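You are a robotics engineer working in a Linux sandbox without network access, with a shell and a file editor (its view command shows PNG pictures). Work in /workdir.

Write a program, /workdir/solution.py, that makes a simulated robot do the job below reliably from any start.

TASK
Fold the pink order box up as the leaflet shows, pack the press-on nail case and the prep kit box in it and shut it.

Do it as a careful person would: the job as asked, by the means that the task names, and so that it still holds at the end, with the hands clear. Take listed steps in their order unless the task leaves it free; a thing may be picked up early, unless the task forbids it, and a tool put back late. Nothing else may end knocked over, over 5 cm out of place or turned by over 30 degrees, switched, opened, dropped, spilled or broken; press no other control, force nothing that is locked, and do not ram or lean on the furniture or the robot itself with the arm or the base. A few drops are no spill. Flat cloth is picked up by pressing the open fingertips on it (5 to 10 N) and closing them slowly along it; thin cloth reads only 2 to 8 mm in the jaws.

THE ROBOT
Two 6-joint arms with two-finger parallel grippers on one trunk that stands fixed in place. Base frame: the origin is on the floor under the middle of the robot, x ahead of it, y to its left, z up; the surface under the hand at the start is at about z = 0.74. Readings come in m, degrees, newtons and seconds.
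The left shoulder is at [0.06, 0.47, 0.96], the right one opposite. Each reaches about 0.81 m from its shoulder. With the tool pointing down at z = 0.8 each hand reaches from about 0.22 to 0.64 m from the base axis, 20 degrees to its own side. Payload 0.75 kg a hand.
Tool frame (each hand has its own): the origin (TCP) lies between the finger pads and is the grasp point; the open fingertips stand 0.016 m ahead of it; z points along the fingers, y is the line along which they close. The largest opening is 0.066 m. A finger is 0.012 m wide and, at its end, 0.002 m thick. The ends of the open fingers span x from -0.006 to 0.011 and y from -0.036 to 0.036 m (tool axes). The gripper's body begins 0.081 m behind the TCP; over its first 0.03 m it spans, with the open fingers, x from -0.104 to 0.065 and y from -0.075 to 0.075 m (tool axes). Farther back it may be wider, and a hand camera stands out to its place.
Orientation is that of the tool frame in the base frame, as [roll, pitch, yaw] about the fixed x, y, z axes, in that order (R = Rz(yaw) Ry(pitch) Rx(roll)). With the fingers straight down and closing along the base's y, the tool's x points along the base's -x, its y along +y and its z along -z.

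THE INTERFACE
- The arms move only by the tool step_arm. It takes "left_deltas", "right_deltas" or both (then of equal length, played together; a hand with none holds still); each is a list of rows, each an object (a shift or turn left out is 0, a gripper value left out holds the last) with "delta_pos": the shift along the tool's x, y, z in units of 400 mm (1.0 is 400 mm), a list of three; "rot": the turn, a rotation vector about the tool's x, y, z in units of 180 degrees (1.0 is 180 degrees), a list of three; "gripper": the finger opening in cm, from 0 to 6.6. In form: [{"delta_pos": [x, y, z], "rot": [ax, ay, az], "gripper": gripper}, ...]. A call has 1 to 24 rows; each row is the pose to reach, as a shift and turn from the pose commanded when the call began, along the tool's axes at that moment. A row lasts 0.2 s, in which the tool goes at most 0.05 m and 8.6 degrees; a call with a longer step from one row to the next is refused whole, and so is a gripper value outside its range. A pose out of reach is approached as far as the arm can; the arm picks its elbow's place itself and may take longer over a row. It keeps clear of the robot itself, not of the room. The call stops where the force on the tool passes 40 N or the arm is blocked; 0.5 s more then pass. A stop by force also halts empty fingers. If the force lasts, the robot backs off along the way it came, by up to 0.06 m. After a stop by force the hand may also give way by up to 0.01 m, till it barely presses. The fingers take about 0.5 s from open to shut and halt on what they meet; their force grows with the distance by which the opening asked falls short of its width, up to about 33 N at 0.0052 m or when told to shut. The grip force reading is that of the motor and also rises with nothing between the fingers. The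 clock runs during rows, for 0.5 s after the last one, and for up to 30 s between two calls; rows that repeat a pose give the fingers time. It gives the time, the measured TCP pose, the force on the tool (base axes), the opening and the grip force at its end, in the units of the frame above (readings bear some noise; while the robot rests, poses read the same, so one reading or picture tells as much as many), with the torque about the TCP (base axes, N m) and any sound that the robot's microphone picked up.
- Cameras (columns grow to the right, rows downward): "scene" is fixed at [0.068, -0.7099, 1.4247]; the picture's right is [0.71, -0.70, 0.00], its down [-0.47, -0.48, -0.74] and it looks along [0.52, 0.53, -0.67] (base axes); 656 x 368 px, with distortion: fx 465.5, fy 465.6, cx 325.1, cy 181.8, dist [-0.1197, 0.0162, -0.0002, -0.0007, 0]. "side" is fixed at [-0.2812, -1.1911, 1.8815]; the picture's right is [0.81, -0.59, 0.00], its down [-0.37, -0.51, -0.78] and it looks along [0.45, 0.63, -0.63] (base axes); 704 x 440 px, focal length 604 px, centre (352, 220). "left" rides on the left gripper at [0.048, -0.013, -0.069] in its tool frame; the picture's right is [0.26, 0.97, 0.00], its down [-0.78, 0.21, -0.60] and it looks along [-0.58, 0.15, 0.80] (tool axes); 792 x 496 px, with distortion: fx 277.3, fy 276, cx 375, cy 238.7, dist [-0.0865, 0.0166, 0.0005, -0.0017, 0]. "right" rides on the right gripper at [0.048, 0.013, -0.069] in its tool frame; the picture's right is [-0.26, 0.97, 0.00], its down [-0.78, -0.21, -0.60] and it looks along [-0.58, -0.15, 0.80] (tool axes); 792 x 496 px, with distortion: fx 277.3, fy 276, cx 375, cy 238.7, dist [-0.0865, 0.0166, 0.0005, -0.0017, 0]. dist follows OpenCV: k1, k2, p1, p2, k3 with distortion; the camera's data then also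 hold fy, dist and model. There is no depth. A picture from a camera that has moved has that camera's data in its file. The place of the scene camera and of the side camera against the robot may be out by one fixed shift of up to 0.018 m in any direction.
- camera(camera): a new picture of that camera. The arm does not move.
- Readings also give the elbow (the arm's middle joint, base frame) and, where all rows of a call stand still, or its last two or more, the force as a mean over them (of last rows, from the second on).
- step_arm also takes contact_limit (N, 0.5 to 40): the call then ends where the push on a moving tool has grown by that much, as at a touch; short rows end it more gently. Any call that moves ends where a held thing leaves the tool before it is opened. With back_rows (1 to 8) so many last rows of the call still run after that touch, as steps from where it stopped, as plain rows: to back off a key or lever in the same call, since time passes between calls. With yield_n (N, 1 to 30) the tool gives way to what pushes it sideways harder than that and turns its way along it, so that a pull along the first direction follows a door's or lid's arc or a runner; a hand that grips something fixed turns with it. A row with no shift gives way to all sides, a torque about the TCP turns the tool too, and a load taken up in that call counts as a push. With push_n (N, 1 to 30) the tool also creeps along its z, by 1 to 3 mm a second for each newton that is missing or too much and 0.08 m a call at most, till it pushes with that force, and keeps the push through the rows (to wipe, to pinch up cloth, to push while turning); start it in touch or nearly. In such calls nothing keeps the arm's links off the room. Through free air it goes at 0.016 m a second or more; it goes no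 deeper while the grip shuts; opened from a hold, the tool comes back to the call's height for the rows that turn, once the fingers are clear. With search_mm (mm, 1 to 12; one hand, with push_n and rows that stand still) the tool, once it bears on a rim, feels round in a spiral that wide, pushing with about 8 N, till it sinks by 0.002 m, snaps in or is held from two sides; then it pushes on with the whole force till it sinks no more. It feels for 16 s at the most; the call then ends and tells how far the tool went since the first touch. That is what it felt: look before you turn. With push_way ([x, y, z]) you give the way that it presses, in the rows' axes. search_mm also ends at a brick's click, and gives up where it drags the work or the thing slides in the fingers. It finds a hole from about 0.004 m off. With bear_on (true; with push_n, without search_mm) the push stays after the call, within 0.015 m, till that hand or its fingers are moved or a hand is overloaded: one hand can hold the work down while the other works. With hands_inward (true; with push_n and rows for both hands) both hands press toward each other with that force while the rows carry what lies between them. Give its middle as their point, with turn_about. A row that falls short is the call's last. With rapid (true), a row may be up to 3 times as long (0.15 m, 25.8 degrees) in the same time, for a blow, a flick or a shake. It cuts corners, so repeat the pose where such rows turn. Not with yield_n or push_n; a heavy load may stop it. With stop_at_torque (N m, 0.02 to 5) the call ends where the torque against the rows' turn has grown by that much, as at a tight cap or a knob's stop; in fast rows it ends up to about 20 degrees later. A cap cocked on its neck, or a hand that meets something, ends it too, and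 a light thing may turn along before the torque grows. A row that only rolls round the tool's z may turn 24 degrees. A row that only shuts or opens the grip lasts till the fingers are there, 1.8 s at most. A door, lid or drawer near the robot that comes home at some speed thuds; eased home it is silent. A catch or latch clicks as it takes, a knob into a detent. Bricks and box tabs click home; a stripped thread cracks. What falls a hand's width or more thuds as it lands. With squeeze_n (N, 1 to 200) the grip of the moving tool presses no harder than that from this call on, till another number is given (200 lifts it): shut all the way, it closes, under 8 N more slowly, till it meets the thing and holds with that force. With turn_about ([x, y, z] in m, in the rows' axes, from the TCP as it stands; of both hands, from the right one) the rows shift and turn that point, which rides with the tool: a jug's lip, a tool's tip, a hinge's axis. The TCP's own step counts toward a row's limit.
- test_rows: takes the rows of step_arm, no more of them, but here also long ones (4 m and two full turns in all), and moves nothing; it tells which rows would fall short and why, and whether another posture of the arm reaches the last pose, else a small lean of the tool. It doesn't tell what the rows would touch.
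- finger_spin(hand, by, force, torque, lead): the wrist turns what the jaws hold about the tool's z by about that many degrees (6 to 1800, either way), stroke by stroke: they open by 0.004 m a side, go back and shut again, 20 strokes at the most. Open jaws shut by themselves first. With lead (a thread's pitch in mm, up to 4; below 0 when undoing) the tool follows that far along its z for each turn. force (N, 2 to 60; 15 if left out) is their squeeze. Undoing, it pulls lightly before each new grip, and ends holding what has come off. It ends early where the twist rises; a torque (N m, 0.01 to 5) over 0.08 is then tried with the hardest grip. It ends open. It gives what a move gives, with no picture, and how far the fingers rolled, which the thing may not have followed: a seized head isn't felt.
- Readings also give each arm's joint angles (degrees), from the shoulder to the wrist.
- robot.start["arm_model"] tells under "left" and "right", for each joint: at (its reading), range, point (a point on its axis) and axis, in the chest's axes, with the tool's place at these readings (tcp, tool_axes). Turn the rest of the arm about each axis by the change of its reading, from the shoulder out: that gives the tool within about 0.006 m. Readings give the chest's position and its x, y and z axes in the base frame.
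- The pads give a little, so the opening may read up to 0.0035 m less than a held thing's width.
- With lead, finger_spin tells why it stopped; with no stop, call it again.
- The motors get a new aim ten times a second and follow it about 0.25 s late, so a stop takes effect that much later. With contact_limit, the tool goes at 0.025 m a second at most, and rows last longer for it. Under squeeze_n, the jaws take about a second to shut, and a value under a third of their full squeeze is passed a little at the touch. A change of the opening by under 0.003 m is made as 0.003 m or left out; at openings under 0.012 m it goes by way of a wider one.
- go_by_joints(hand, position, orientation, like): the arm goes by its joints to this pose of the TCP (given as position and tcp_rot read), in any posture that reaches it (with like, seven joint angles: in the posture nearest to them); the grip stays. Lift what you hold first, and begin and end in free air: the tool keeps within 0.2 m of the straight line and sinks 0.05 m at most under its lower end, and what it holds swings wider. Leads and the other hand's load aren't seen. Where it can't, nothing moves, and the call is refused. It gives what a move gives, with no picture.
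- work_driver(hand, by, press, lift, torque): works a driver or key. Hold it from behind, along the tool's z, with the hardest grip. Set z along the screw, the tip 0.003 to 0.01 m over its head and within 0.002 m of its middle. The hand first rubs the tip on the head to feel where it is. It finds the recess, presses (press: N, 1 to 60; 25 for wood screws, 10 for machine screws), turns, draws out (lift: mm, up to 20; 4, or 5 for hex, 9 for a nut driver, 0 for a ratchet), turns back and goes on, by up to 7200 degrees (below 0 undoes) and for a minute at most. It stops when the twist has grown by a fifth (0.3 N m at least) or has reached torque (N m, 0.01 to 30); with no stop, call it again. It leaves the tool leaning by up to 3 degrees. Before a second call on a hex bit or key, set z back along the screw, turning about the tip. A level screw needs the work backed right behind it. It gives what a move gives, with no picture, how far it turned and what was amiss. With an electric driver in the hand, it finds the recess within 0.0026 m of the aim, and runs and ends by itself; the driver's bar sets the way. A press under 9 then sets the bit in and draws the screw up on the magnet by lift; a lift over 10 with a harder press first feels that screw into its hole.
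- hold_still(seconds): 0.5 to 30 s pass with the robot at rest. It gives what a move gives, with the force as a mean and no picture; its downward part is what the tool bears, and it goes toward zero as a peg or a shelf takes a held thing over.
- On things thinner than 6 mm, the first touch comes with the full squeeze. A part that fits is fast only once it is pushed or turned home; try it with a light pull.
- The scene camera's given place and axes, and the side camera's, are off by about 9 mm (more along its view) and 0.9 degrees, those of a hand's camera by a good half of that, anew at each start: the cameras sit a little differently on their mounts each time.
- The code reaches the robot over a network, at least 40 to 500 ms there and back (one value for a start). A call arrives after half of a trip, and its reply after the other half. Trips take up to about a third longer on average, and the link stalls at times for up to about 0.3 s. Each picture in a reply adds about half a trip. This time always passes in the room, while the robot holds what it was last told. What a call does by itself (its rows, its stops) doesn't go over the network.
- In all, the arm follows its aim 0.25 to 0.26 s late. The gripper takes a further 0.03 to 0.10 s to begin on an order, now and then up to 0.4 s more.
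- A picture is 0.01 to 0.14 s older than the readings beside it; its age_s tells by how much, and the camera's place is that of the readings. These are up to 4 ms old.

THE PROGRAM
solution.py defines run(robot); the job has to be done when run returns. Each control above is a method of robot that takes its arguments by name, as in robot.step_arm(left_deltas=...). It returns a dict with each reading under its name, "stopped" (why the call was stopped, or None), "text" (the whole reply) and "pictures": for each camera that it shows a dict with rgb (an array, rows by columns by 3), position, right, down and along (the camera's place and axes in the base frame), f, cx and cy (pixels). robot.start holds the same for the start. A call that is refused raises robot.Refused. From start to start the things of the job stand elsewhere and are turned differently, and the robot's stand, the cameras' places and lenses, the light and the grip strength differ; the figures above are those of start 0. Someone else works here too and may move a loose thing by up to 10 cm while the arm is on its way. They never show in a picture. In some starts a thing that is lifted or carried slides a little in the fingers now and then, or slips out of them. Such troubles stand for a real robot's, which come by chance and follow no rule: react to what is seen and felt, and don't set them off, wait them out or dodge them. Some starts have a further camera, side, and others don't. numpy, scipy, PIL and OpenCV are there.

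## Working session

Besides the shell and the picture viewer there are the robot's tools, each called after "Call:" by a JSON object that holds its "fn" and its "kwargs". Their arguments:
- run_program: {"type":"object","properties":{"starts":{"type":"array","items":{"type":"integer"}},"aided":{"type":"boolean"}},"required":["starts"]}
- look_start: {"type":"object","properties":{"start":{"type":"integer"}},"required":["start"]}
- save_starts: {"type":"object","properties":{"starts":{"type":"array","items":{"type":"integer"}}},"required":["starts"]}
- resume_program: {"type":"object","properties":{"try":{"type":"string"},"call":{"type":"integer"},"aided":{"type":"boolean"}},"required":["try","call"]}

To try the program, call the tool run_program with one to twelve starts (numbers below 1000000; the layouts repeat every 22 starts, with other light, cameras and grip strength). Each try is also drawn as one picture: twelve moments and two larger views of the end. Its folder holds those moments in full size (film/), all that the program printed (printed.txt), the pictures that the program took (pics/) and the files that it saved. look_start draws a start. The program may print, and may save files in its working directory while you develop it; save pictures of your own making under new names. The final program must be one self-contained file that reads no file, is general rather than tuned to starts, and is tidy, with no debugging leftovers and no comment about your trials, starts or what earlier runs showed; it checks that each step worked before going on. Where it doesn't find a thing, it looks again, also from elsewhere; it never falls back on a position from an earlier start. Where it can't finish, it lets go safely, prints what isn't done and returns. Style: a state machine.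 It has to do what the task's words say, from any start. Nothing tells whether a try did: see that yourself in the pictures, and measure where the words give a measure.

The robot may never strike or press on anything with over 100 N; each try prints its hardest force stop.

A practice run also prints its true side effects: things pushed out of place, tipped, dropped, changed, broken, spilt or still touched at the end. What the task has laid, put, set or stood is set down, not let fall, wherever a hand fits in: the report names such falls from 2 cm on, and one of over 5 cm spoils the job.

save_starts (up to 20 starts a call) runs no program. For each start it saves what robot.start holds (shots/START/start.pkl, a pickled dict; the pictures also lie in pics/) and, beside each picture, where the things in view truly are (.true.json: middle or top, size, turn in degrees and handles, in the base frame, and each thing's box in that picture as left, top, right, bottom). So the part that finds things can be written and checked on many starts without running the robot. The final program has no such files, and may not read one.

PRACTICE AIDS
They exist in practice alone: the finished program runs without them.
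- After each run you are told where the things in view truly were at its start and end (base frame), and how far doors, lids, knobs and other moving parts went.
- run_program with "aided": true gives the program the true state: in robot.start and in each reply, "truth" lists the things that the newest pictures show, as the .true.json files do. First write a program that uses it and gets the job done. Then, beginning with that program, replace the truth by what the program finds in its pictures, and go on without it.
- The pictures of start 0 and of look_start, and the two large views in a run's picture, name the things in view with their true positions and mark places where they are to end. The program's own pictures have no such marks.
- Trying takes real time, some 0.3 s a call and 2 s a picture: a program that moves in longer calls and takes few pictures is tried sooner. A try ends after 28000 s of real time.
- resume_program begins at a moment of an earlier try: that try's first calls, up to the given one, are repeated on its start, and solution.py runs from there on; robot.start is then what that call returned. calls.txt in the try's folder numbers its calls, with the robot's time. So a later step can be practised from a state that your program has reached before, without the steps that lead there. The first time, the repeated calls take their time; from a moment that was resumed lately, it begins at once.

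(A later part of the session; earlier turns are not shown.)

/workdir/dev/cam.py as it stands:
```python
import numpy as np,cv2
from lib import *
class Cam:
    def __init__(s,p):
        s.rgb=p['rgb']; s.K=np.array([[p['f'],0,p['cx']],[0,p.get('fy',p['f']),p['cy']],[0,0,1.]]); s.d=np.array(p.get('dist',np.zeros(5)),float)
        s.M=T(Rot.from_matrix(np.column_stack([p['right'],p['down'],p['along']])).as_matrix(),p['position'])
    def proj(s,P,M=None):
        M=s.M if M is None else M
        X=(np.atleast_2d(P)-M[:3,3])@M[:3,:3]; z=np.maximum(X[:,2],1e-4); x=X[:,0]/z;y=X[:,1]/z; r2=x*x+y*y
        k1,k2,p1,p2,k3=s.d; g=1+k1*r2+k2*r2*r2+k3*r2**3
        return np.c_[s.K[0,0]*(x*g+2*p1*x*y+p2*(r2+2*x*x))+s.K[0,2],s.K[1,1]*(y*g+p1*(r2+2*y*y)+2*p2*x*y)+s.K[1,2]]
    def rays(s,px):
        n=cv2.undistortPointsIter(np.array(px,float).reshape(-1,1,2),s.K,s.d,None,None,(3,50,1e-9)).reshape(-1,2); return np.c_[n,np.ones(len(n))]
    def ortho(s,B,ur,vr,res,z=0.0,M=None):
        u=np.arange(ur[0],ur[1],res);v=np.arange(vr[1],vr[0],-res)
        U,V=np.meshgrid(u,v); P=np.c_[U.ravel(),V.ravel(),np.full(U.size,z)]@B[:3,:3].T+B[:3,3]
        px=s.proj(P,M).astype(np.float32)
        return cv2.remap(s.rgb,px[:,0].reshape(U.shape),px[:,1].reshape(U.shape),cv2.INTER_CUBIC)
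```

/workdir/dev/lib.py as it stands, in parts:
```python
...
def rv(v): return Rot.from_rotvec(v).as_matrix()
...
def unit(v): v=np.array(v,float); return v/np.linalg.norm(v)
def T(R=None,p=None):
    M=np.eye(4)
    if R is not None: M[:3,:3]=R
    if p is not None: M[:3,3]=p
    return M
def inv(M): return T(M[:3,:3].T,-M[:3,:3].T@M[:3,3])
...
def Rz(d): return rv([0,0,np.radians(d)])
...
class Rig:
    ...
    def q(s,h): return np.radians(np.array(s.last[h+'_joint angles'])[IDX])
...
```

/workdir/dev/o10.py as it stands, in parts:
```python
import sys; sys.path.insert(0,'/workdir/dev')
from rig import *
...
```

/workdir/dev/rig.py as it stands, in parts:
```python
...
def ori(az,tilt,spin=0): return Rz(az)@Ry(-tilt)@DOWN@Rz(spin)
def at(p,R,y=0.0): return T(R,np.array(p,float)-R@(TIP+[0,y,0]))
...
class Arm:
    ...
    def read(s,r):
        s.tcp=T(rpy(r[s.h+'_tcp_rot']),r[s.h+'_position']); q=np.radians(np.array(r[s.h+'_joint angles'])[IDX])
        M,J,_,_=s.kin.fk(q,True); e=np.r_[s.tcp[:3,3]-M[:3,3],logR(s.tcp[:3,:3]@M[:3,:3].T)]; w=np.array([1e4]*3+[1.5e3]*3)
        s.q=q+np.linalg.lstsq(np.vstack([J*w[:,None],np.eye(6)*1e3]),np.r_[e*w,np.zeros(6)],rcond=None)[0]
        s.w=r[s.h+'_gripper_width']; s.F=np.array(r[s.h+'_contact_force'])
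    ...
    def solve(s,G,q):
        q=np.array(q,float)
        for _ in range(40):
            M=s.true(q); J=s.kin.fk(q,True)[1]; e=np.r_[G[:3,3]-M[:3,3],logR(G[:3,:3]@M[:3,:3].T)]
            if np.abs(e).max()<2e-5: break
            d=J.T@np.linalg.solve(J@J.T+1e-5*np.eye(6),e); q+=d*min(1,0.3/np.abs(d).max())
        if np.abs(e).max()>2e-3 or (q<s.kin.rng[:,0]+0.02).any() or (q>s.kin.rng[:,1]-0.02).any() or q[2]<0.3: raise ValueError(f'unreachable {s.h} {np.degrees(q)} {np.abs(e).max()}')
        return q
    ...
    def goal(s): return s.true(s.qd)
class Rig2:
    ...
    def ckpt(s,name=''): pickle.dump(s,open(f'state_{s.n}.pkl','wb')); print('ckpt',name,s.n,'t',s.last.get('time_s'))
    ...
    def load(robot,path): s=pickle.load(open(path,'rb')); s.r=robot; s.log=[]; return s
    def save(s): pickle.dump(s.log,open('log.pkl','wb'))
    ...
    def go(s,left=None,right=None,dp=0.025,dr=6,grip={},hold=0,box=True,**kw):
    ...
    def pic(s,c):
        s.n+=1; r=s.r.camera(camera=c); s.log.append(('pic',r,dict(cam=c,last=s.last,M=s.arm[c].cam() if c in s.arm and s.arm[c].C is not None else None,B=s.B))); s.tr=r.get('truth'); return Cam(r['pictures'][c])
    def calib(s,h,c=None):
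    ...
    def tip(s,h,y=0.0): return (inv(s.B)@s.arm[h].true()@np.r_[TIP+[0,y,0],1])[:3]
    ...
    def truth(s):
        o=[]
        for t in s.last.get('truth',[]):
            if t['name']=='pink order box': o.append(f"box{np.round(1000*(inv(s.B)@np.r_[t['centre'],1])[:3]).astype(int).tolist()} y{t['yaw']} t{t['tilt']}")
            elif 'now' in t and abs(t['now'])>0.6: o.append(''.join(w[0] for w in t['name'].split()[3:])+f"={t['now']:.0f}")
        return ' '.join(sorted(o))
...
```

Call:
{"fn": "resume_program", "kwargs": {"try": "runs/006_start16", "call": 21, "aided": true}}

```text
start 16: the program ran to its end; ended at 81 s after 20 calls; force stops 0; side effects: order board was pushed out of place; picture: runs/011_start16/film.png
truly, at the start (base frame, m): pink order box middle [0.321, -0.055, 0.741], turned -88.0 degrees; press-on nail case middle [0.287, 0.24, 0.754], turned -87.0 degrees; pink order box inside top [0.323, -0.055, 0.743], turned -88.0 degrees; prep kit box middle [0.361, 0.24, 0.754], turned -95.0 degrees; pink order box back wall middle [0.416, -0.052, 0.741], turned to -0.0 degrees (shut 90.0, open 0.0); pink order box right side middle [0.325, -0.17, 0.741], turned to -0.0 degrees (shut 90.0, open 0.0); pink order box right back ear middle [0.417, -0.167, 0.741], turned to 0.0 degrees (shut 90.0, open 0.0); pink order box front wall middle [0.226, -0.058, 0.741], turned to -0.0 degrees (shut 90.0, open 0.0); pink order box right front ear middle [0.232, -0.173, 0.741], turned to -0.0 degrees (shut 90.0, open 0.0); pink order box left side middle [0.317, 0.06, 0.741], turned to -0.0 degrees (shut 90.0, open 0.0); pink order box wall top middle [0.194, -0.059, 0.741], turned to -0.0 degrees (shut 90.0, open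 0.0); pink order box left back ear middle [0.41, 0.063, 0.741], turned to 0.0 degrees (shut 90.0, open 0.0); pink order box lid middle [0.506, -0.049, 0.741], turned to -0.0 degrees (shut 90.0, open 0.0); pink order box inner wall middle [0.162, -0.06, 0.741], turned to -0.0 degrees (shut 90.0, open 0.0); pink order box left front ear middle [0.225, 0.057, 0.741], turned to -0.0 degrees (shut 90.0, open 0.0); pink order box right lid wing middle [0.512, -0.152, 0.741], turned to 0.0 degrees (shut 90.0, open 0.0)
truly, at the end (base frame, m): pink order box middle [0.342, -0.03, 0.742], turned -85.0 degrees; press-on nail case middle [0.285, 0.337, 0.754], turned -91.0 degrees; pink order box inside top [0.344, -0.03, 0.743], turned -85.0 degrees; prep kit box middle [0.359, 0.332, 0.754], turned -99.0 degrees; pink order box right side middle [0.353, -0.144, 0.742], turned to 0.0 degrees (shut 90.0, open 0.0); order board middle [0.323, 0.334, 0.743], turned -94.0 degrees; pink order box right front ear middle [0.261, -0.153, 0.742], turned to 0.0 degrees (shut 90.0, open 0.0); pink order box right back ear middle [0.445, -0.136, 0.742], turned to 0.1 degrees (shut 90.0, open 0.0); pink order box front wall middle [0.248, -0.039, 0.742], turned to 0.0 degrees (shut 90.0, open 0.0); pink order box back wall middle [0.437, -0.021, 0.742], turned to -0.0 degrees (shut 90.0, open 0.0); pink order box wall top middle [0.216, -0.041, 0.742], turned to -0.0 degrees (shut 90.0, open 0.0); pink order box inner wall middle [0.184, -0.044, 0.742], turned to -0.0 degrees (shut 90.0, open 0.0); pink order box right lid wing middle [0.539, -0.115, 0.742], turned to 0.0 degrees (shut 90.0, open 0.0); pink order box left side middle [0.332, 0.085, 0.742], turned to 0.0 degrees (shut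 90.0, open 0.0); pink order box lid middle [0.527, -0.013, 0.742], turned to 0.0 degrees (shut 90.0, open 0.0); pink order box left front ear middle [0.24, 0.076, 0.742], turned to 0.0 degrees (shut 90.0, open 0.0)
truly, parts that move: pink order box back wall turns from 90 (shut) to 0 (open) degrees: -0 at the start, -0 to -0 on the way, -0 at the end; pink order box right side turns from 90 (shut) to 0 (open) degrees: -0 at the start, -0 to -0 on the way, 0 at the end; pink order box right back ear turns from 90 (shut) to 0 (open) degrees: 0 at the start, 0 to 0.1 on the way, 0.1 at the end; pink order box front wall turns from 90 (shut) to 0 (open) degrees: -0 at the start, -0 to 0.1 on the way, 0 at the end; pink order box right front ear turns from 90 (shut) to 0 (open) degrees: -0 at the start, -0 to -0 on the way, 0 at the end; pink order box left side turns from 90 (shut) to 0 (open) degrees: -0 at the start, -0 to -0 on the way, 0 at the end; pink order box wall top turns from 90 (shut) to 0 (open) degrees: -0 at the start, -0 to -0 on the way, -0 at the end; pink order box left back ear turns from 90 (shut) to 0 (open) degrees: 0 at the start, 0 to 0 on the way, 0 at the end
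L [-0.   0.3  0.2] R [-0.  -0.3  0.2]
L tip [ 1.  88.1  6.2] err [ 1.  -1.9  8.2] F [-7.2 13.3 16.6] box[0, -1, 1] y-88.0 t0
R tip [  1.8 -87.4   6.6] err [1.8 2.6 8.6] F [ -8.5 -11.6  21.7] box[0, -1, 1] y-88.0 t0
L tip [26.3 84.3  6. ] err [-3.7 -5.7  8. ] F [-11.    8.9  13.3] box[20, 0, 1] y-87.0 t0
R tip [ 26.5 -84.    6.4] err [-3.5  6.   8.4] F [-11.8  -6.6  16.6] box[20, 0, 1] y-87.0 t0
L tip [46.3 84.1  5.8] err [-3.7 -5.9  7.8] F [-10.2   7.1  10.4] box[38, 0, 1] y-87.0 t0
R tip [ 45.7 -84.2   6.3] err [-4.3  5.8  8.3] F [-9.6 -5.1 13.6] box[38, 0, 1] y-87.0 t0
L tip [62.6 84.6  6. ] err [-2.4 -5.4  8. ] F [-10.8   7.6  11.3] box[51, 0, 1] y-86.0 t0
R tip [ 60.5 -84.1   6.2] err [-4.5  5.9  8.2] F [-11.5  -6.6  14.7] box[51, 0, 1] y-86.0 t0
L tip [77.4 85.1  5.6] err [-2.6 -4.9  7.6] F [-10.6   8.3  10.9] box[62, 0, 1] y-86.0 t0
R tip [ 75.6 -83.6   6.3] err [-4.4  6.4  8.3] F [-12.2  -6.4  14.7] box[62, 0, 1] y-86.0 t0
L tip [ 25.8 118.    6.4] err [ 5.8 -2.   8.4] F [ 7.7 -6.1 -0.1] box[24, 24, 1] y-85.0 t0
L tip [ 19.6 120.3  60.2] err [-0.4  0.3  0.2] F [-0.1  2.2 -4.9] box[22, 24, 2] y-85.0 t0
L tip [ 15.1 365.8   7.4] err [-0.5 -0.7  5.4] F [-4.6  0.  22.1] box[22, 24, 2] y-85.0 t0
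L tip [ 20.5 461.5   8. ] err [ 5. -5.  6.] F [ 5.3 -3.4  0.5] box[22, 24, 2] y-85.0 t0
```

```bash
cd /workdir; ls runs/011_start16/pics; cat > dev/o11.py <<'E'
import sys; sys.path.insert(0,'/workdir/dev')
from rig import *
import cv2
log=pickle.load(open('runs/011_start16/log.pkl','rb'))
P=[r for k,r,i in log if k=='pic']
ims=[]
for j in range(3):
    M,W,w=pickle.load(open(f'runs/011_start16/p{j+1}.pkl','rb')); c=Cam(P[j]['pictures']['left'])
    a=np.arange(-0.13,0.13,0.0007); z=np.arange(-0.2,0.03,0.0007); A,Z=np.meshgrid(a,z)
    X=np.c_[A.ravel(),0*A.ravel(),Z.ravel()] if j==1 else np.c_[0*A.ravel(),A.ravel(),Z.ravel()]
    print((inv(W)@M)[:3,3]*1000)
    if (j==1)!=(abs((inv(W)@M)[1,3])>abs((inv(W)@M)[0,3])): X=X[:,[1,0,2]]
    px=c.proj(X@W[:3,:3].T+W[:3,3],M).astype(np.float32)
    im=cv2.remap(c.rgb,px[:,0].reshape(A.shape),px[:,1].reshape(A.shape),cv2.INTER_CUBIC); im=(255*(im/255.)**0.45).astype(np.uint8)
    for t in range(-120,121,40): im[::5,int((t+130)/0.7)]=(0,255,0); cv2.putText(im,str(t),(int((t+130)/0.7),325),0,0.35,(255,255,0))
    for t in range(-160,1,40): im[int((t+200)/0.7),::5]=(0,255,0); cv2.putText(im,str(t),(0,int((t+200)/0.7)),0,0.35,(255,255,0))
    ims.append(im)
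top=np.hstack(ims); b=np.zeros((440,top.shape[1],3),np.uint8); b[:,:704]=P[3]['pictures']['side']['rgb']
cv2.imwrite('v.png',np.vstack([top,b])[...,::-1])
E
python3 dev/o11.py
```

```text
028_right.json
028_right.png
031_left.json
031_left.png
033_left.json
033_left.png
036_left.json
036_left.png
045_side.json
045_side.png
055_scene.json
055_scene.png
[-350.9   -8.8  -23.4]
[ -3.7 355.3 -27.1]
[-352.3  -10.6  -32.4]
```

View /workdir/v.png

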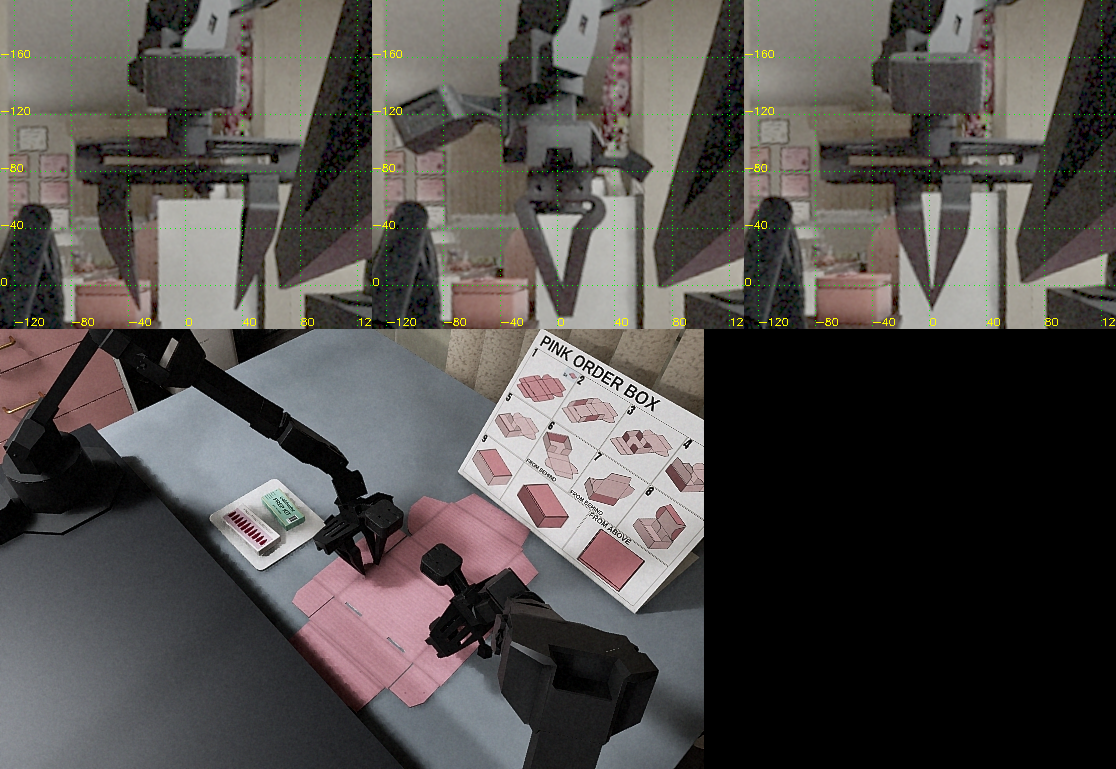

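```bash
cd /workdir; cat > dev/geo.py <<'E'
from lib import *
import cv2
from scipy.spatial import ConvexHull
HT=0.00125
def _rect(u0,u1,v0,v1): return [(u0,v0),(u1,v0),(u1,v1),(u0,v1)]
# name: (parent, hinge point, outward direction, outline) in flat mm
PAN={'base':(None,None,None,_rect(-66.7,66.7,-86.5,86.5)),
 'front':('base',(-66.7,0),(-1,0),_rect(-123.6,-66.7,-89,89)),
 'top':('front',(-123.6,0),(-1,0),_rect(-130.3,-123.6,-84.5,84.5)),
 'inner':('top',(-130.3,0),(-1,0),[(-130.3,84.5),(-186,82),(-186,-82),(-130.3,-84.5)]),
 'back':('base',(66.7,0),(1,0),_rect(66.7,123.7,-87.5,87.5)),
 'lid':('back',(123.7,0),(1,0),_rect(123.7,246.9,-82,82)),
 'flap':('lid',(246.9,0),(1,0),[(246.9,-76),(294.5,-66),(294.5,66),(246.9,76)])}
for n,s in(('L',1),('R',-1)):
    m=lambda P:[(u,v*s) for u,v in P]
    PAN['side'+n]=('base',(0,86.5*s),(0,s),m(_rect(-63.3,63.3,86.5,144)))
    for e,k in(('f',-1),('b',1)):
        PAN[e+'ear'+n]=('side'+n,(63.3*k,0),(k,0),m([(63.3*k,90.5),(122.7*k,90.5),(122.7*k,132.8),(104*k,142.3),(63.3*k,142.3)]))
    PAN['wing'+n]=('lid',(0,82*s),(0,s),m([(131.5,82),(134,94),(140,102),(158,117.5),(184,131),(222,131),(238,82)]))
def frames(ang):
    F={}
    for n,(p,h,d,o) in PAN.items():
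        if p is None: F[n]=np.eye(4); continue
        R=rv(np.cross([d[0],d[1],0],[0,0,1.])*np.radians(ang.get(n,0))); c=np.array([h[0]/1000,h[1]/1000,HT])
        F[n]=F[p]@T(R,c-R@c)
    return F
def pt(ang,n,u,v,z=0.0):
    """point given in flat mm on panel n (z from the mid plane, + = inner face)"""
    return (frames(ang)[n]@[u/1000,v/1000,HT+z/1000,1])[:3]
def _box(x0,x1,y0,y1,z0,z1): return np.array([(x,y,z) for x in(x0,x1) for y in(y0,y1) for z in(z0,z1)],float)
def hand(w,h):
    w=w*500; P={}
    for n,s in(('f+',1),('f-',-1)):
        P[n]=np.array([(x,s*(w+y),z) for z,x0,x1,y0,y1 in((16,-1.35,8.3,-.44,1.8),(-10,-10.5,13.7,2,13),(-40,-21,21,3.5,23),(-55,-27,27,4,26),(-72,-22,22,4,26)) for x in(x0,x1) for y in(y0,y1)])
    P['rail']=_box(-28,28,-76,76,-102,-72); P['house']=_box(-42,26,-26,26,-200,-100); P['dummy']=_box(-115,-42,-26,26,-140,-92)
    c=13 if h=='right' else -13; P['cam']=_box(28,64,c-13,c+13,-92,-68)
    return {k:v/1000 for k,v in P.items()}
def _samp(V,st=0.004):
    H=ConvexHull(V); out=[V]
    for a,b,c in V[H.simplices]:
        n=int(max(np.linalg.norm(b-a),np.linalg.norm(c-a))/st)+1; i,j=np.meshgrid(np.arange(n+1),np.arange(n+1)); k=i+j<=n
        out.append(a+np.outer(i[k]/n,b-a)+np.outer(j[k]/n,c-a))
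    Q=np.vstack(out); return Q[np.unique(np.round(Q/st*1.5),axis=0,return_index=True)[1]],H.equations
_c={}
def hparts(w,h):
    k=(round(w,3),h)
    if k not in _c:
        _c[k]={}
        for n,V in hand(w,h).items():
            S,E=_samp(V,0.002 if n[0]=='f' else 0.005); _c[k][n]=(np.vstack([S,V]),E)
    return _c[k]
def sd(E,P): return (P@E[:,:3].T+E[:,3]).max(1)
_pe={n:ConvexHull(np.array([(u/1000,v/1000,z) for u,v in o for z in(0,2*HT)])).equations for n,(p,h,d,o) in PAN.items()}
def clear(ang,hands,B=None,lim=0.008,skip=()):
    """hands: {h:(pose in box frame,w)}; lists pairs closer than lim (mm)"""
    F=frames(ang); out={}
    W={h:{n:(S@M[:3,:3].T+M[:3,3],E,inv(M)) for n,(S,E) in hparts(w,h).items()} for h,(M,w) in hands.items()}
    for h in W:
        for n,(S,E,I) in W[h].items():
            out[h[0]+n,'table']=S[:,2].min()
            if B is not None:
                X=S@B[:3,:3].T+B[:3,3]; out[h[0]+n,'slab']=np.maximum(X[:,0]-0.172,X[:,2]-0.832).min()
            if S[:,2].min()>0.25: continue
            for p,Fp in F.items(): out[h[0]+n,p]=sd(_pe[p],(S-Fp[:3,3])@Fp[:3,:3]).min()
    if len(W)==2:
        for n,(S,E,I) in W['left'].items():
            for m,(S2,E2,I2) in W['right'].items(): out['l'+n,'r'+m]=sd(E2,S@I2[:3,:3].T+I2[:3,3]).min()
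    return {k:round(v*1000,1) for k,v in out.items() if v<lim and k[1] not in skip}
def draw(ang,hands,views=((0,0),(-90,0),(-90,90)),c=(0,0,0.07),sc=1000,size=(400,330),extra=()):
    polys=[]; F=frames(ang)
    for n,(p,h,d,o) in PAN.items(): polys.append((np.array([(F[n]@[u/1000,v/1000,HT,1])[:3] for u,v in o]),(230,140,160)))
    for h,(M,w) in hands.items():
        for n,V in hand(w,h).items():
            V=V@M[:3,:3].T+M[:3,3]
            for s in ConvexHull(V).simplices: polys.append((V[s],(90,160,90) if h=='left' else (90,120,200)))
    ims=[]
    for az,el in views:
        a,e=np.radians([az,el]); d=np.array([np.cos(a)*np.cos(e),np.sin(a)*np.cos(e),-np.sin(e)]) if az!=-90 else np.array([0,np.cos(e),-np.sin(e)]); r=np.array([np.sin(a),-np.cos(a),0]) if az!=-90 else np.array([1.,0,0]); dn=np.cross(d,r)
        im=np.full((size[1],size[0],3),255,np.uint8); Z=np.full(size[::-1],1e9); X,Y=np.meshgrid(np.arange(size[0]),np.arange(size[1]))
        for P,col in polys:
            Q=P-c; px=np.c_[Q@r*sc+size[0]/2,Q@dn*sc+size[1]/2]; n=unit(np.cross(P[1]-P[0],P[2]-P[0])+1e-15); m=np.zeros(size[::-1],np.uint8)
            cv2.fillPoly(m,[np.round(px).astype(np.int32)],1); z=Q@d
            if abs(n@d)>0.05: k=np.linalg.lstsq(np.c_[px,np.ones(len(px))],z,rcond=None)[0]; D=np.clip(k[0]*X+k[1]*Y+k[2],z.min(),z.max())
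            else: D=np.full(X.shape,z.min())
            if col[0]>200: cv2.polylines(m,[np.round(px).astype(np.int32)],True,2)
            k=(m>0)&(D<Z+1e-4); Z[k]=D[k]; im[k]=np.array(col)*(0.55+0.45*abs(n@unit(d+.4*dn+.3*r))); im[k&(m==2)]=(90,0,30)
        ims.append(im)
    return np.hstack(ims)
def show(rows): cv2.imwrite('/workdir/v.png',np.vstack(rows)[...,::-1])
E
cat > dev/p1.py <<'E'
import sys; sys.path.insert(0,'/workdir/dev')
from rig import *
from geo import *
g=pickle.load(open('runs/006_start16/state_21.pkl','rb'))
print(np.degrees(g.arm['left'].kin.rng).T)
def reach(h,G,B):
    A=g.arm[h]
    try: return np.degrees(A.solve(B@G,A.qd)).round().astype(int).tolist()
    except ValueError as e: return 'X'
B=T(None,[0.335,-0.02,0.74])
ang=dict(sideL=85,sideR=85)
for hs in (0,90,180):
  H=at([0,0.035,0.0025],ori(-90,20,hs))
  for e,k in(('f',-1),('b',1)):
    for a in (0,45,90,140):
        an=dict(ang,**{e+'earR':a}); p=pt(an,e+'earR',k*105,-127,-6)
        for t,sp in((15,0),):
            G=at(p,ori(90,t,sp)); print(hs,e,a,(p*1000).round(),reach('right',G,B)!='X',reach('left',H,B)!='X',clear(an,{'right':(G,0),'left':(H,0)},B,skip=('table','base')))
E
python3 dev/p1.py
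```

```text
[[-175. -104.    2. -175. -105. -175.]
 [ 175.   70.  178.  175.  126.  175.]]
0 f 0 [-105.  -96.   41.] True True {('rf+', 'fearR'): np.float64(-1.2), ('rf-', 'fearR'): np.float64(-1.2)}
0 f 45 [-97. -65.  44.] True True {('rf+', 'fearR'): np.float64(0.3), ('rf-', 'fearR'): np.float64(-1.2)}
0 f 90 [-69. -48.  45.] True True {('rf+', 'fearR'): np.float64(4.3), ('rf-', 'fearR'): np.float64(-1.2), ('ldummy', 'rrail'): np.float64(3.0)}
0 f 140 [-35. -59.  44.] True True {('rf+', 'fearR'): np.float64(-1.2), ('rf-', 'fearR'): np.float64(-1.2), ('ldummy', 'rdummy'): np.float64(-16.8)}
0 b 0 [105. -96.  41.] True True {('rf+', 'bearR'): np.float64(-1.2), ('rf-', 'bearR'): np.float64(-1.2)}
0 b 45 [ 97. -65.  44.] True True {('rf+', 'bearR'): np.float64(-1.2), ('rf-', 'bearR'): np.float64(0.3)}
0 b 90 [ 69. -48.  45.] True True {('rf+', 'bearR'): np.float64(-1.2), ('rf-', 'bearR'): np.float64(4.3), ('ldummy', 'rrail'): np.float64(3.0)}
0 b 140 [ 35. -59.  44.] True True {('rf+', 'bearR'): np.float64(-1.2), ('rf-', 'bearR'): np.float64(-1.2), ('ldummy', 'rdummy'): np.float64(-16.8)}
90 f 0 [-105.  -96.   41.] True False {('rf+', 'fearR'): np.float64(-1.2), ('rf-', 'fearR'): np.float64(-1.2), ('lf-', 'sideL'): np.float64(5.5)}
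90 f 45 [-97. -65.  44.] True False {('rf+', 'fearR'): np.float64(0.3), ('rf-', 'fearR'): np.float64(-1.2), ('lf-', 'sideL'): np.float64(5.5)}
90 f 90 [-69. -48.  45.] True False {('rf+', 'fearR'): np.float64(4.3), ('rf-', 'fearR'): np.float64(-1.2), ('lf-', 'sideL'): np.float64(5.5)}
90 f 140 [-35. -59.  44.] True False {('rf+', 'fearR'): np.float64(-1.2), ('rf-', 'fearR'): np.float64(-1.2), ('lf-', 'sideL'): np.float64(5.5)}
90 b 0 [105. -96.  41.] True False {('rf+', 'bearR'): np.float64(-1.2), ('rf-', 'bearR'): np.float64(-1.2), ('lf-', 'sideL'): np.float64(5.5)}
90 b 45 [ 97. -65.  44.] True False {('rf+', 'bearR'): np.float64(-1.2), ('rf-', 'bearR'): np.float64(0.3), ('lf-', 'sideL'): np.float64(5.5)}
90 b 90 [ 69. -48.  45.] True False {('rf+', 'bearR'): np.float64(-1.2), ('rf-', 'bearR'): np.float64(4.3), ('lf-', 'sideL'): np.float64(5.5)}
90 b 140 [ 35. -59.  44.] True False {('rf+', 'bearR'): np.float64(-1.2), ('rf-', 'bearR'): np.float64(-1.2), ('lf-', 'sideL'): np.float64(5.5)}
180 f 0 [-105.  -96.   41.] True True {('rf+', 'fearR'): np.float64(-1.2), ('rf-', 'fearR'): np.float64(-1.2), ('lf+', 'sideL'): np.float64(2.3), ('lf-', 'sideL'): np.float64(2.3)}
180 f 45 [-97. -65.  44.] True True {('rf+', 'fearR'): np.float64(0.3), ('rf-', 'fearR'): np.float64(-1.2), ('lf+', 'sideL'): np.float64(2.3), ('lf-', 'sideL'): np.float64(2.3)}
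180 f 90 [-69. -48.  45.] True True {('rf+', 'fearR'): np.float64(4.3), ('rf-', 'fearR'): np.float64(-1.2), ('lf+', 'sideL'): np.float64(2.3), ('lf-', 'sideL'): np.float64(2.3)}
180 f 140 [-35. -59.  44.] True True {('rf+', 'fearR'): np.float64(-1.2), ('rf-', 'fearR'): np.float64(-1.2), ('lf+', 'sideL'): np.float64(2.3), ('lf-', 'sideL'): np.float64(2.3)}
180 b 0 [105. -96.  41.] True True {('rf+', 'bearR'): np.float64(-1.2), ('rf-', 'bearR'): np.float64(-1.2), ('lf+', 'sideL'): np.float64(2.3), ('lf-', 'sideL'): np.float64(2.3)}
180 b 45 [ 97. -65.  44.] True True {('rf+', 'bearR'): np.float64(-1.2), ('rf-', 'bearR'): np.float64(0.3), ('lf+', 'sideL'): np.float64(2.3), ('lf-', 'sideL'): np.float64(2.3)}
180 b 90 [ 69. -48.  45.] True True {('rf+', 'bearR'): np.float64(-1.2), ('rf-', 'bearR'): np.float64(4.3), ('lf+', 'sideL'): np.float64(2.3), ('lf-', 'sideL'): np.float64(2.3)}
180 b 140 [ 35. -59.  44.] True True {('rf+', 'bearR'): np.float64(-1.2), ('rf-', 'bearR'): np.float64(-1.2), ('lf+', 'sideL'): np.float64(2.3), ('lf-', 'sideL'): np.float64(2.3)}
```

```bash
cd /workdir; cat > dev/steps.py <<'E'
from rig import *
from geo import pt,frames
H={1:'left',-1:'right'}
def O(s,tilt,spin=0,az=90): return ori(-s*az,tilt,-s*spin)
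def tb(g,fresh=None):
    if fresh: g.pic(fresh); tr=g.tr
    else: tr=g.last['truth']
    for t in tr:
        if t['name']=='pink order box': g.B=T(Rz(t['yaw']+90),[t['centre'][0],t['centre'][1],0.74])
def wait(g,sec):
    g.last=g.r.hold_still(seconds=sec); g.n+=1
    for A in g.arm.values(): A.read(g.last)
def up(g,h,dz=0.06,dv=0.0,**kw):
    G=inv(g.B)@g.arm[h].goal(); g.go(**{h:T(None,[0,dv,dz])@G},**kw)
def hold(g,s,u,v,tilt=20,spin=0,depth=0.006,az=90,z=0.0025):
    h=H[s]; R=O(s,tilt,spin,az); z=z+0.0048*np.sin(np.radians(tilt))+0.0015
    g.go(**{h:[at([u,v+s*0.02,0.10],R),at([u,v,0.03],R)]},grip={h:0.0})
    g.go(**{h:at([u,v,z-depth],R)},dp=0.008,hold=1,free=False)
def park(g,s,v=0.2,u=0.0,z=0.13):
    h=H[s]; p=g.tip(h); R=(inv(g.B)@g.arm[h].goal())[:3,:3]
    g.go(**{h:[at([p[0],p[1]+s*0.01,max(p[2],0.085)],R),at([u,s*v,z],O(s,35,45))]})
def bite(g,s,E,n,tilt=40,az=90):
    """lower fingertip against the cut edge at E (n: inward)"""
    h=H[s]; R=O(s,tilt,90,az); y=s*0.02; E=np.array([E[0],E[1],0]); n=np.array([n[0],n[1],0])
    P=lambda d,z: at(E+n*d+[0,0,z],R,y)
    g.go(**{h:[P(-0.03,0.08),P(-0.012,0.02),P(-0.007,0.008)]},grip={h:0.04},hold=1)
    g.go(**{h:P(-0.005,-0.002)},dp=0.004,hold=1,free=False); p=g.tip(h,y); z0=p[2]
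    g.go(**{h:[P(0.006,z0-0.001),P(0.006,z0)]},dp=0.004,hold=1,free=False); q=g.tip(h,y)
    print('bite',h,'down',((p-E)@n*1000).round(1),(z0*1000).round(1),'then',((q-E)@n*1000).round(1),(q[2]*1000).round(1),g.arm[h].F)
    return R,y,z0
def side(g,s,amax=138,dwell=20):
    h=H[s]; R,y,z0=bite(g,s,(0,s*0.144),(0,-s))
    def arc(a,r): a=np.radians(a); return [0,s*(0.0865+r*np.cos(a)),z0+r*np.sin(a)]
    g.go(**{h:[at(arc(a,r),R,y) for a,r in((5,.051),(10,.051),(17,.051),(25,.051),(32,.049),(38,.046))]},hold=1,free=False); print('lift',g.truth())
    R=O(s,50,90); y=s*0.033
    def arc(a,r): a=np.radians(a); return [0,s*(0.0845+r*np.cos(a)),0.0015+r*np.sin(a)]
    g.go(**{h:at(arc(45,0.045),R,y)},grip={h:0.066},dr=3,free=False)
    g.go(**{h:[at(arc(a,0.045),R,y) for a in np.linspace(55,amax,8)]},hold=1,free=False); print('over',g.truth())
    wait(g,dwell)
    g.go(**{h:[at(arc(a,0.045),R,y) for a in np.linspace(amax,55,6)]+[at([0,s*0.15,0.07],R,y)]},hold=1,free=False); print('rest',g.truth())
def ear(g,s,k,amax=135,dwell=3,sa=88):
    h=H[s]; S='L' if s>0 else 'R'; e=('f' if k<0 else 'b')+'ear'+S; R=O(s,20,0)
    P=lambda a,off,dz=0:at(pt({'side'+S:sa,e:a},e,k*103,s*128,-off)+[0,0,dz],R)
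    g.go(**{h:[P(0,30,0.05),P(0,30)]},grip={h:0.0})
    g.go(**{h:[P(a,10) for a in np.linspace(0,amax,12)]},hold=1,free=False); print('ear',g.truth())
    wait(g,dwell)
    g.go(**{h:[P(a,10) for a in np.linspace(amax,55,6)]+[P(45,12,0.05)]},free=False); print(' rest',g.truth())
E
cat > solution.py <<'E'
import sys; sys.path.insert(0,'/workdir/dev')
from steps import *
def run(robot):
    g=Rig2.load(robot,'/workdir/runs/006_start16/state_21.pkl')
    try:
        hold(g,1,0,0.035,25); side(g,-1); park(g,1); tb(g)
        hold(g,-1,0,-0.035,20); side(g,1); tb(g); g.pic('side'); g.ckpt('sides')
        ear(g,1,-1); ear(g,1,1); park(g,1); g.pic('side')
    finally: g.save()
E
```

```text
(no output)
```

Call:
{"fn": "resume_program", "kwargs": {"try": "runs/006_start16", "call": 21, "aided": true}}

```text
start 16: the program ran to its end; ended at 162 s after 32 calls; force stops 0; side effects: order box is still touched; picture: runs/012_start16/film.png
truly, at the start (base frame, m): pink order box middle [0.321, -0.055, 0.741], turned -88.0 degrees; press-on nail case middle [0.287, 0.24, 0.754], turned -87.0 degrees; pink order box inside top [0.323, -0.055, 0.743], turned -88.0 degrees; prep kit box middle [0.361, 0.24, 0.754], turned -95.0 degrees; pink order box back wall middle [0.416, -0.052, 0.741], turned to -0.0 degrees (shut 90.0, open 0.0); pink order box right side middle [0.325, -0.17, 0.741], turned to -0.0 degrees (shut 90.0, open 0.0); pink order box right back ear middle [0.417, -0.167, 0.741], turned to 0.0 degrees (shut 90.0, open 0.0); pink order box front wall middle [0.226, -0.058, 0.741], turned to -0.0 degrees (shut 90.0, open 0.0); pink order box right front ear middle [0.232, -0.173, 0.741], turned to -0.0 degrees (shut 90.0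, open 0.0); pink order box left side middle [0.317, 0.06, 0.741], turned to -0.0 degrees (shut 90.0, open 0.0); pink order box wall top middle [0.194, -0.059, 0.741], turned to -0.0 degrees (shut 90.0, open 0.0); pink order box left back ear middle [0.41, 0.063, 0.741], turned to 0.0 degrees (shut 90.0, open 0.0); pink order box lid middle [0.506, -0.049, 0.741], turned to -0.0 degrees (shut 90.0, open 0.0); pink order box inner wall middle [0.162, -0.06, 0.741], turned to -0.0 degrees (shut 90.0, open 0.0); pink order box left front ear middle [0.225, 0.057, 0.741], turned to -0.0 degrees (shut 90.0, open 0.0); pink order box right lid wing middle [0.512, -0.152, 0.741], turned to 0.0 degrees (shut 90.0, open 0.0)
truly, at the end (base frame, m): pink order box middle [0.325, -0.056, 0.741], turned -88.0 degrees; press-on nail case middle [0.287, 0.24, 0.754], turned -87.0 degrees; pink order box inside top [0.326, -0.056, 0.743], turned -88.0 degrees; prep kit box middle [0.361, 0.24, 0.754], turned -95.0 degrees; pink order box right side middle [0.328, -0.171, 0.742], turned to 0.0 degrees (shut 90.0, open 0.0); pink order box back wall middle [0.42, -0.053, 0.742], turned to 0.0 degrees (shut 90.0, open 0.0); pink order box front wall middle [0.229, -0.059, 0.742], turned to 0.0 degrees (shut 90.0, open 0.0); pink order box right back ear middle [0.421, -0.168, 0.742], turned to 0.0 degrees (shut 90.0, open 0.0); pink order box right front ear middle [0.236, -0.174, 0.742], turned to 0.0 degrees (shut 90.0, open 0.0); pink order box wall top middle [0.197, -0.06, 0.742], turned to -0.0 degrees (shut 90.0, open 0.0); pink order box left side middle [0.321, 0.059, 0.741], turned to 0.0 degrees (shut 90.0, open 0.0); pink order box inner wall middle [0.166, -0.061,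 0.742], turned to 0.0 degrees (shut 90.0, open 0.0); pink order box left back ear middle [0.413, 0.062, 0.742], turned to 0.0 degrees (shut 90.0, open 0.0); pink order box left front ear middle [0.228, 0.056, 0.742], turned to -0.0 degrees (shut 90.0, open 0.0); pink order box lid middle [0.51, -0.05, 0.742], turned to -0.0 degrees (shut 90.0, open 0.0); pink order box right lid wing middle [0.516, -0.153, 0.742], turned to 0.0 degrees (shut 90.0, open 0.0)
truly, parts that move: pink order box back wall turns from 90 (shut) to 0 (open) degrees: -0 at the start, -0 to -0 on the way, 0 at the end; pink order box right side turns from 90 (shut) to 0 (open) degrees: -0 at the start, -0 to -0 on the way, 0 at the end; pink order box right back ear turns from 90 (shut) to 0 (open) degrees: 0 at the start, 0 to 0 on the way, 0 at the end; pink order box front wall turns from 90 (shut) to 0 (open) degrees: -0 at the start, -0 to -0 on the way, 0 at the end; pink order box right front ear turns from 90 (shut) to 0 (open) degrees: -0 at the start, -0 to -0 on the way, 0 at the end; pink order box left side turns from 90 (shut) to 0 (open) degrees: -0 at the start, -0 to 0.1 on the way, 0 at the end; pink order box wall top turns from 90 (shut) to 0 (open) degrees: -0 at the start, -0 to -0 on the way, -0 at the end; pink order box left back ear turns from 90 (shut) to 0 (open) degrees: 0 at the start, 0 to 0 on the way, 0 at the end
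bite right down -3.5 2.3 then 1.9 2.6 [-0.2 -7.1 -4.9]
lift box[2, 3, 1] y-88.0 t0
over box[2, 3, 1] y-88.0 t0
rest box[2, 3, 1] y-88.0 t0
bite left down -4.9 2.8 then -0.0 3.0 [-3.5 10.4 -1.2]
lift box[3, -4, 1] y-88.0 t0
over box[3, -4, 1] y-88.0 t0
rest box[3, -4, 1] y-88.0 t0
ckpt sides 43 t 130.6
ear box[0, 0, 1] y-88.0 t0
 rest box[0, 0, 1] y-88.0 t0
ear box[0, 0, 1] y-88.0 t0
 rest box[0, 0, 1] y-88.0 t0
```

```bash
cd /workdir; cat runs/008_start16/solution.py runs/008_start16/printed.txt; echo; cat runs/007_start16/printed.txt | tail -12
```

```text
import sys; sys.path.insert(0,'/workdir/dev')
from rig import *
def run(robot):
    g=Rig2.load(robot,'/workdir/runs/007_start16/state_35.pkl')
    try:
        RR=ori(90,40,90); y=-0.02
        def arc(a,r,u=0.0): a=np.radians(a); return [u,-0.0858-r*np.cos(a),0.0015+r*np.sin(a)]
        g.go(right=[at(arc(a,0.051),RR,y) for a in (25,30,35,40,45)],dp=0.004,hold=1,free=False); g.say('R45','right',y)
        g.pic('right')
        g.go(right=[at(arc(45,0.075),RR,y)],dp=0.005,hold=1,free=False); g.say('rel','right',y)
        g.go(right=[at(arc(45,0.076),RR,y)],hold=15,free=False); g.say('rel','right',y)
        g.pic('right'); g.ckpt('rel45')
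    finally: g.save()
R45 tip [   4.8 -128.4   39.6] err [ 4.9 -6.5  2. ] F [ -2.7 -14.7   2.8] box[3, 2, 1] y-87.0 t0 rs=39
rel tip [  -1.3 -136.6   57.5] err [-1.4  2.1  3.1] F [ 5.4  4.5 -5.1] box[3, 2, 1] y-87.0 t0 rs=15
rel tip [  -1.  -138.    58.2] err [-1.1  1.5  3.1] F [ 5.5  5.1 -5.4] box[3, 2, 1] y-87.0 t0 rs=15
ckpt rel45 40 t 71.8

ckpt down 25 t 48.7
R tip [   1.  -148.     2.2] err [ 1.3 -1.1  0.5] F [-5.7 -7.5  7.5] box[1, -3, 1] y-88.0 t0
R tip [   2.2 -147.2    2.4] err [ 2.6 -3.2  0.7] F [ -5.  -12.   11.5] box[1, -3, 1] y-88.0 t0
R tip [   3.2 -147.     2.6] err [ 3.7 -6.   0.9] F [ -6.1 -17.5  15.4] box[1, -2, 1] y-88.0 t0
R tip [   4.4 -144.9    2.4] err [ 4.9 -6.8  0.6] F [ -5.7 -18.4  14.3] box[2, 0, 1] y-88.0 t0
ckpt push 30 t 54.5
R tip [   3.2 -144.     2.7] err [ 3.4 -5.9 -2.4] F [ 3.8 -9.4 -6.3] box[2, 0, 1] y-88.0 t0
R tip [   3.5 -143.8    6.9] err [ 3.6 -6.7 -2.3] F [ 2.8 -9.3 -6.6] box[2, 0, 1] y-88.0 t0 rs=3
R tip [   3.8 -143.    12.7] err [ 4.  -7.8 -2.6] F [ -0.4 -12.5  -6.2] box[2, 0, 1] y-88.0 t0 rs=9
R tip [   3.5 -141.5   15.5] err [  3.8 -11.3  -4.8] F [ -0.2 -16.7  -5.8] box[3, 1, 1] y-88.0 t0 rs=11
L tip [ 3.3 26.1  4.6] err [ 3.3 -3.9  9.6] F [-5.9 13.5 15.6] box[3, 1, 1] y-88.0 t0 rs=11
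ckpt end 35 t 61.8
```

```bash
cd /workdir; cat > solution.py <<'E'
import sys; sys.path.insert(0,'/workdir/dev')
from steps import *
def run(robot):
    g=Rig2.load(robot,'/workdir/runs/006_start16/state_21.pkl')
    try:
        for s in (-1,1):
          h=H[s]; y=s*0.02
          for pre,tilt,dp in ((0.006,40,0.002),(0.010,40,0.005),(0.014,40,0.005),(0.010,25,0.005)):
            if pre==0.006: hold(g,-s,0,-s*0.035,25,depth=0.008)
            tb(g); R=O(s,tilt,90)
            P=lambda d,z: at([0,s*(0.144-d),z],R,y)
            g.go(**{h:[P(-0.03,0.05),P(-0.012,0.02),P(-0.007,0.008)]},grip={h:0.04},hold=1)
            g.go(**{h:P(-0.005,-0.002)},dp=0.004,hold=1,free=False); z0=g.tip(h,y)[2]
            g.go(**{h:P(pre,z0-0.001)},dp=0.004,hold=1,free=False); print(h,pre,tilt,'z0',round(z0*1000,1)); g.say(' push',h,y)
            g.go(**{h:P(pre+0.001,z0+0.012)},dp=dp,hold=1,free=False); g.say(' lift',h,y)
            g.go(**{h:P(-0.02,0.025)})
          park(g,1); park(g,-1)
    finally: g.save()
E
```

```text
(no output)
```

Call:
{"fn": "resume_program", "kwargs": {"try": "runs/006_start16", "call": 21, "aided": true}}

```text
start 16: the program ran to its end; ended at 136 s after 48 calls; force stops 1, the hardest at 45 N; side effects: none; picture: runs/013_start16/film.png
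truly, at the start (base frame, m): pink order box middle [0.321, -0.055, 0.741], turned -88.0 degrees; press-on nail case middle [0.287, 0.24, 0.754], turned -87.0 degrees; pink order box inside top [0.323, -0.055, 0.743], turned -88.0 degrees; prep kit box middle [0.361, 0.24, 0.754], turned -95.0 degrees; pink order box back wall middle [0.416, -0.052, 0.741], turned to -0.0 degrees (shut 90.0, open 0.0); pink order box right side middle [0.325, -0.17, 0.741], turned to -0.0 degrees (shut 90.0, open 0.0); pink order box right back ear middle [0.417, -0.167, 0.741], turned to 0.0 degrees (shut 90.0, open 0.0); pink order box front wall middle [0.226, -0.058, 0.741], turned to -0.0 degrees (shut 90.0, open 0.0); pink order box right front ear middle [0.232, -0.173, 0.741], turned to -0.0 degrees (shut 90.0, open 0.0); pink order box left side middle [0.317, 0.06, 0.741], turned to -0.0 degrees (shut 90.0, open 0.0); pink order box wall top middle [0.194, -0.059, 0.741], turned to -0.0 degrees (shut 90.0, open 0.0); pink order box left back ear middle [0.41, 0.063, 0.741], turned to 0.0 degrees (shut 90.0, open 0.0); pink order box lid middle [0.506, -0.049, 0.741], turned to -0.0 degrees (shut 90.0, open 0.0); pink order box inner wall middle [0.162, -0.06, 0.741], turned to -0.0 degrees (shut 90.0, open 0.0); pink order box left front ear middle [0.225, 0.057, 0.741], turned to -0.0 degrees (shut 90.0, open 0.0); pink order box right lid wing middle [0.512, -0.152, 0.741], turned to 0.0 degrees (shut 90.0, open 0.0)
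truly, at the end (base frame, m): pink order box middle [0.329, -0.045, 0.742], turned -90.0 degrees; press-on nail case middle [0.287, 0.24, 0.754], turned -87.0 degrees; pink order box inside top [0.33, -0.045, 0.743], turned -90.0 degrees; prep kit box middle [0.361, 0.24, 0.754], turned -95.0 degrees; order board middle [0.325, 0.24, 0.743], turned -90.0 degrees; pink order box left side middle [0.329, 0.071, 0.742], turned to 0.0 degrees (shut 90.0, open 0.0); pink order box right side middle [0.328, -0.16, 0.742], turned to 0.0 degrees (shut 90.0, open 0.0); pink order box right back ear middle [0.421, -0.16, 0.742], turned to 0.0 degrees (shut 90.0, open 0.0); pink order box left back ear middle [0.422, 0.07, 0.742], turned to 0.0 degrees (shut 90.0, open 0.0); pink order box left front ear middle [0.236, 0.071, 0.742], turned to 0.0 degrees (shut 90.0, open 0.0); pink order box right front ear middle [0.235, -0.159, 0.742], turned to 0.0 degrees (shut 90.0, open 0.0); pink order box right lid wing middle [0.516, -0.148, 0.742], turned to 0.0 degrees (shut 90.0, open 0.0); pink order box left lid wing middle [0.517, 0.058, 0.742], turned to 0.0 degrees (shut 90.0, open 0.0); pink order box back wall middle [0.424, -0.045, 0.742], turned to 0.0 degrees (shut 90.0, open 0.0); pink order box front wall middle [0.233, -0.044, 0.742], turned to 0.0 degrees (shut 90.0, open 0.0); pink order box wall top middle [0.201, -0.044, 0.742], turned to 0.0 degrees (shut 90.0, open 0.0)
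truly, parts that move: pink order box back wall turns from 90 (shut) to 0 (open) degrees: -0 at the start, -0 to -0 on the way, 0 at the end; pink order box right side turns from 90 (shut) to 0 (open) degrees: -0 at the start, -0 to 9.4 on the way, 0 at the end; pink order box right back ear turns from 90 (shut) to 0 (open) degrees: 0 at the start, 0 to 0 on the way, 0 at the end; pink order box front wall turns from 90 (shut) to 0 (open) degrees: -0 at the start, -0 to -0 on the way, 0 at the end; pink order box right front ear turns from 90 (shut) to 0 (open) degrees: -0 at the start, -0 to -0 on the way, 0 at the end; pink order box left side turns from 90 (shut) to 0 (open) degrees: -0 at the start, -0 to 6.5 on the way, 0 at the end; pink order box wall top turns from 90 (shut) to 0 (open) degrees: -0 at the start, -0 to -0 on the way, 0 at the end; pink order box left back ear turns from 90 (shut) to 0 (open) degrees: 0 at the start, 0 to 0 on the way, 0 at the end
right 0.006 40 z0 2.1
 push tip [   5.  -143.3    2.4] err [ 5.2 -5.3  1.3] F [ -2.  -11.6  -2.1] box[0, 1, 1] y-88.0 t0
 lift tip [   2.8 -142.2   13.6] err [ 3.  -5.2 -0.5] F [ 5.4 -2.  -8.4] box[0, 1, 1] y-88.0 t0 rs=9
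right 0.01 40 z0 2.3
 push tip [   6.5 -141.1    2.8] err [ 6.8 -7.1  1.4] F [ -3.1 -13.2   4.6] box[1, 3, 1] y-88.0 t0
 lift tip [   3.9 -139.2   11.7] err [ 3.9 -6.1 -2.7] F [ 7.  -3.1 -8.2] box[0, 4, 1] y-88.0 t0 rs=7
STOP stopped in row 5 (right hand): the force on the tool passed its limit at 45 N (the readings are from after the stop); the commanded pose is now the measured one
right 0.014 40 z0 2.0
 push tip [   6.2 -143.6    2.3] err [0. 0. 0.] F [-0.2 -1.   3.9] box[1, 1, 2] y-88.0 t0
 lift tip [  -3.  -135.5   10.5] err [-2.7 -6.4 -3.6] F [-1.5 -2.3 -5. ] box[1, 1, 1] y-88.0 t0
right 0.01 25 z0 2.4
 push tip [   0.6 -135.     2.2] err [ 0.8 -1.   0.8] F [-5.4 -6.   5.4] box[0, 10, 2] y-89.0 t0
 lift tip [   1.2 -132.6   15.2] err [1.3 0.4 1. ] F [-0.5 -0.7 -5. ] box[0, 10, 2] y-89.0 t0
left 0.006 40 z0 2.5
 push tip [  5.2 143.6   2.8] err [5.7 5.6 1.3] F [-8.  17.5 13.9] box[0, 0, 1] y-89.0 t0
 lift tip [  5.2 143.   10.8] err [ 5.6  5.9 -3.9] F [ 7.2  1.3 -7.4] box[0, 0, 1] y-89.0 t0 ls=6
left 0.01 40 z0 2.7
 push tip [  6.6 141.4   2.9] err [6.9 7.3 1.2] F [-8.5 22.2 16. ] box[2, -2, 1] y-90.0 t0
 lift tip [  0.9 134.6  15.3] err [1.  1.5 0.5] F [ 4.8 -4.7 -5.7] box[2, -2, 1] y-90.0 t0
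left 0.014 40 z0 2.6
 push tip [  5.2 140.9   2.8] err [ 5.4 10.8  1. ] F [-7.  23.2 19.6] box[1, -3, 1] y-90.0 t0
 lift tip [ -4.9 133.4  11.4] err [-4.8  4.2 -3.5] F [-0.3  1.7 -4.6] box[1, -3, 1] y-90.0 t0
left 0.01 25 z0 2.3
 push tip [  2.5 143.2   2.5] err [2.8 9.1 0.9] F [-12.   24.7  17.3] box[0, 0, 1] y-90.0 t0
 lift tip [  2.4 143.3   6.5] err [ 2.5 10.2 -8.2] F [-1.7 10.1 -6.7] box[0, 0, 1] y-90.0 t0 ls=5
```

```bash
cd /workdir; cat > solution.py <<'E'
import sys; sys.path.insert(0,'/workdir/dev')
from steps import *
def run(robot):
    g=Rig2.load(robot,'/workdir/runs/006_start16/state_21.pkl')
    try:
        for s in (-1,1):
          h=H[s]; y=s*0.015; hold(g,-s,0,-s*0.035,25,depth=0.008)
          for pre,tilt,dz in ((0.004,10,0),(0.007,10,0),(0.007,10,-0.001),(0.010,10,-0.001),(0.004,20,0),(0.007,20,0),(0.007,20,-0.001),(0.005,15,-0.002)):
            tb(g); R=O(s,tilt,90)
            P=lambda d,z: at([0,s*(0.144-d),z],R,y)
            g.go(**{h:[P(-0.02,0.03),P(-0.007,0.008)]},grip={h:0.03},hold=1)
            g.go(**{h:P(-0.005,-0.002)},dp=0.004,hold=1,free=False); z0=g.tip(h,y)[2]
            g.go(**{h:P(pre,z0+dz)},dp=0.004,hold=1,free=False); e=g.err(h); F=g.arm[h].F
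            g.go(**{h:P(pre+0.002,z0+0.014)},dp=0.004,hold=1,free=False); print(h[0],pre,tilt,dz,round(z0*1000,1),e,F[1:],g.err(h),g.truth())
            g.go(**{h:P(-0.02,0.025)})
          park(g,1); park(g,-1)
    finally: g.save()
E
```

```text
(no output)
```

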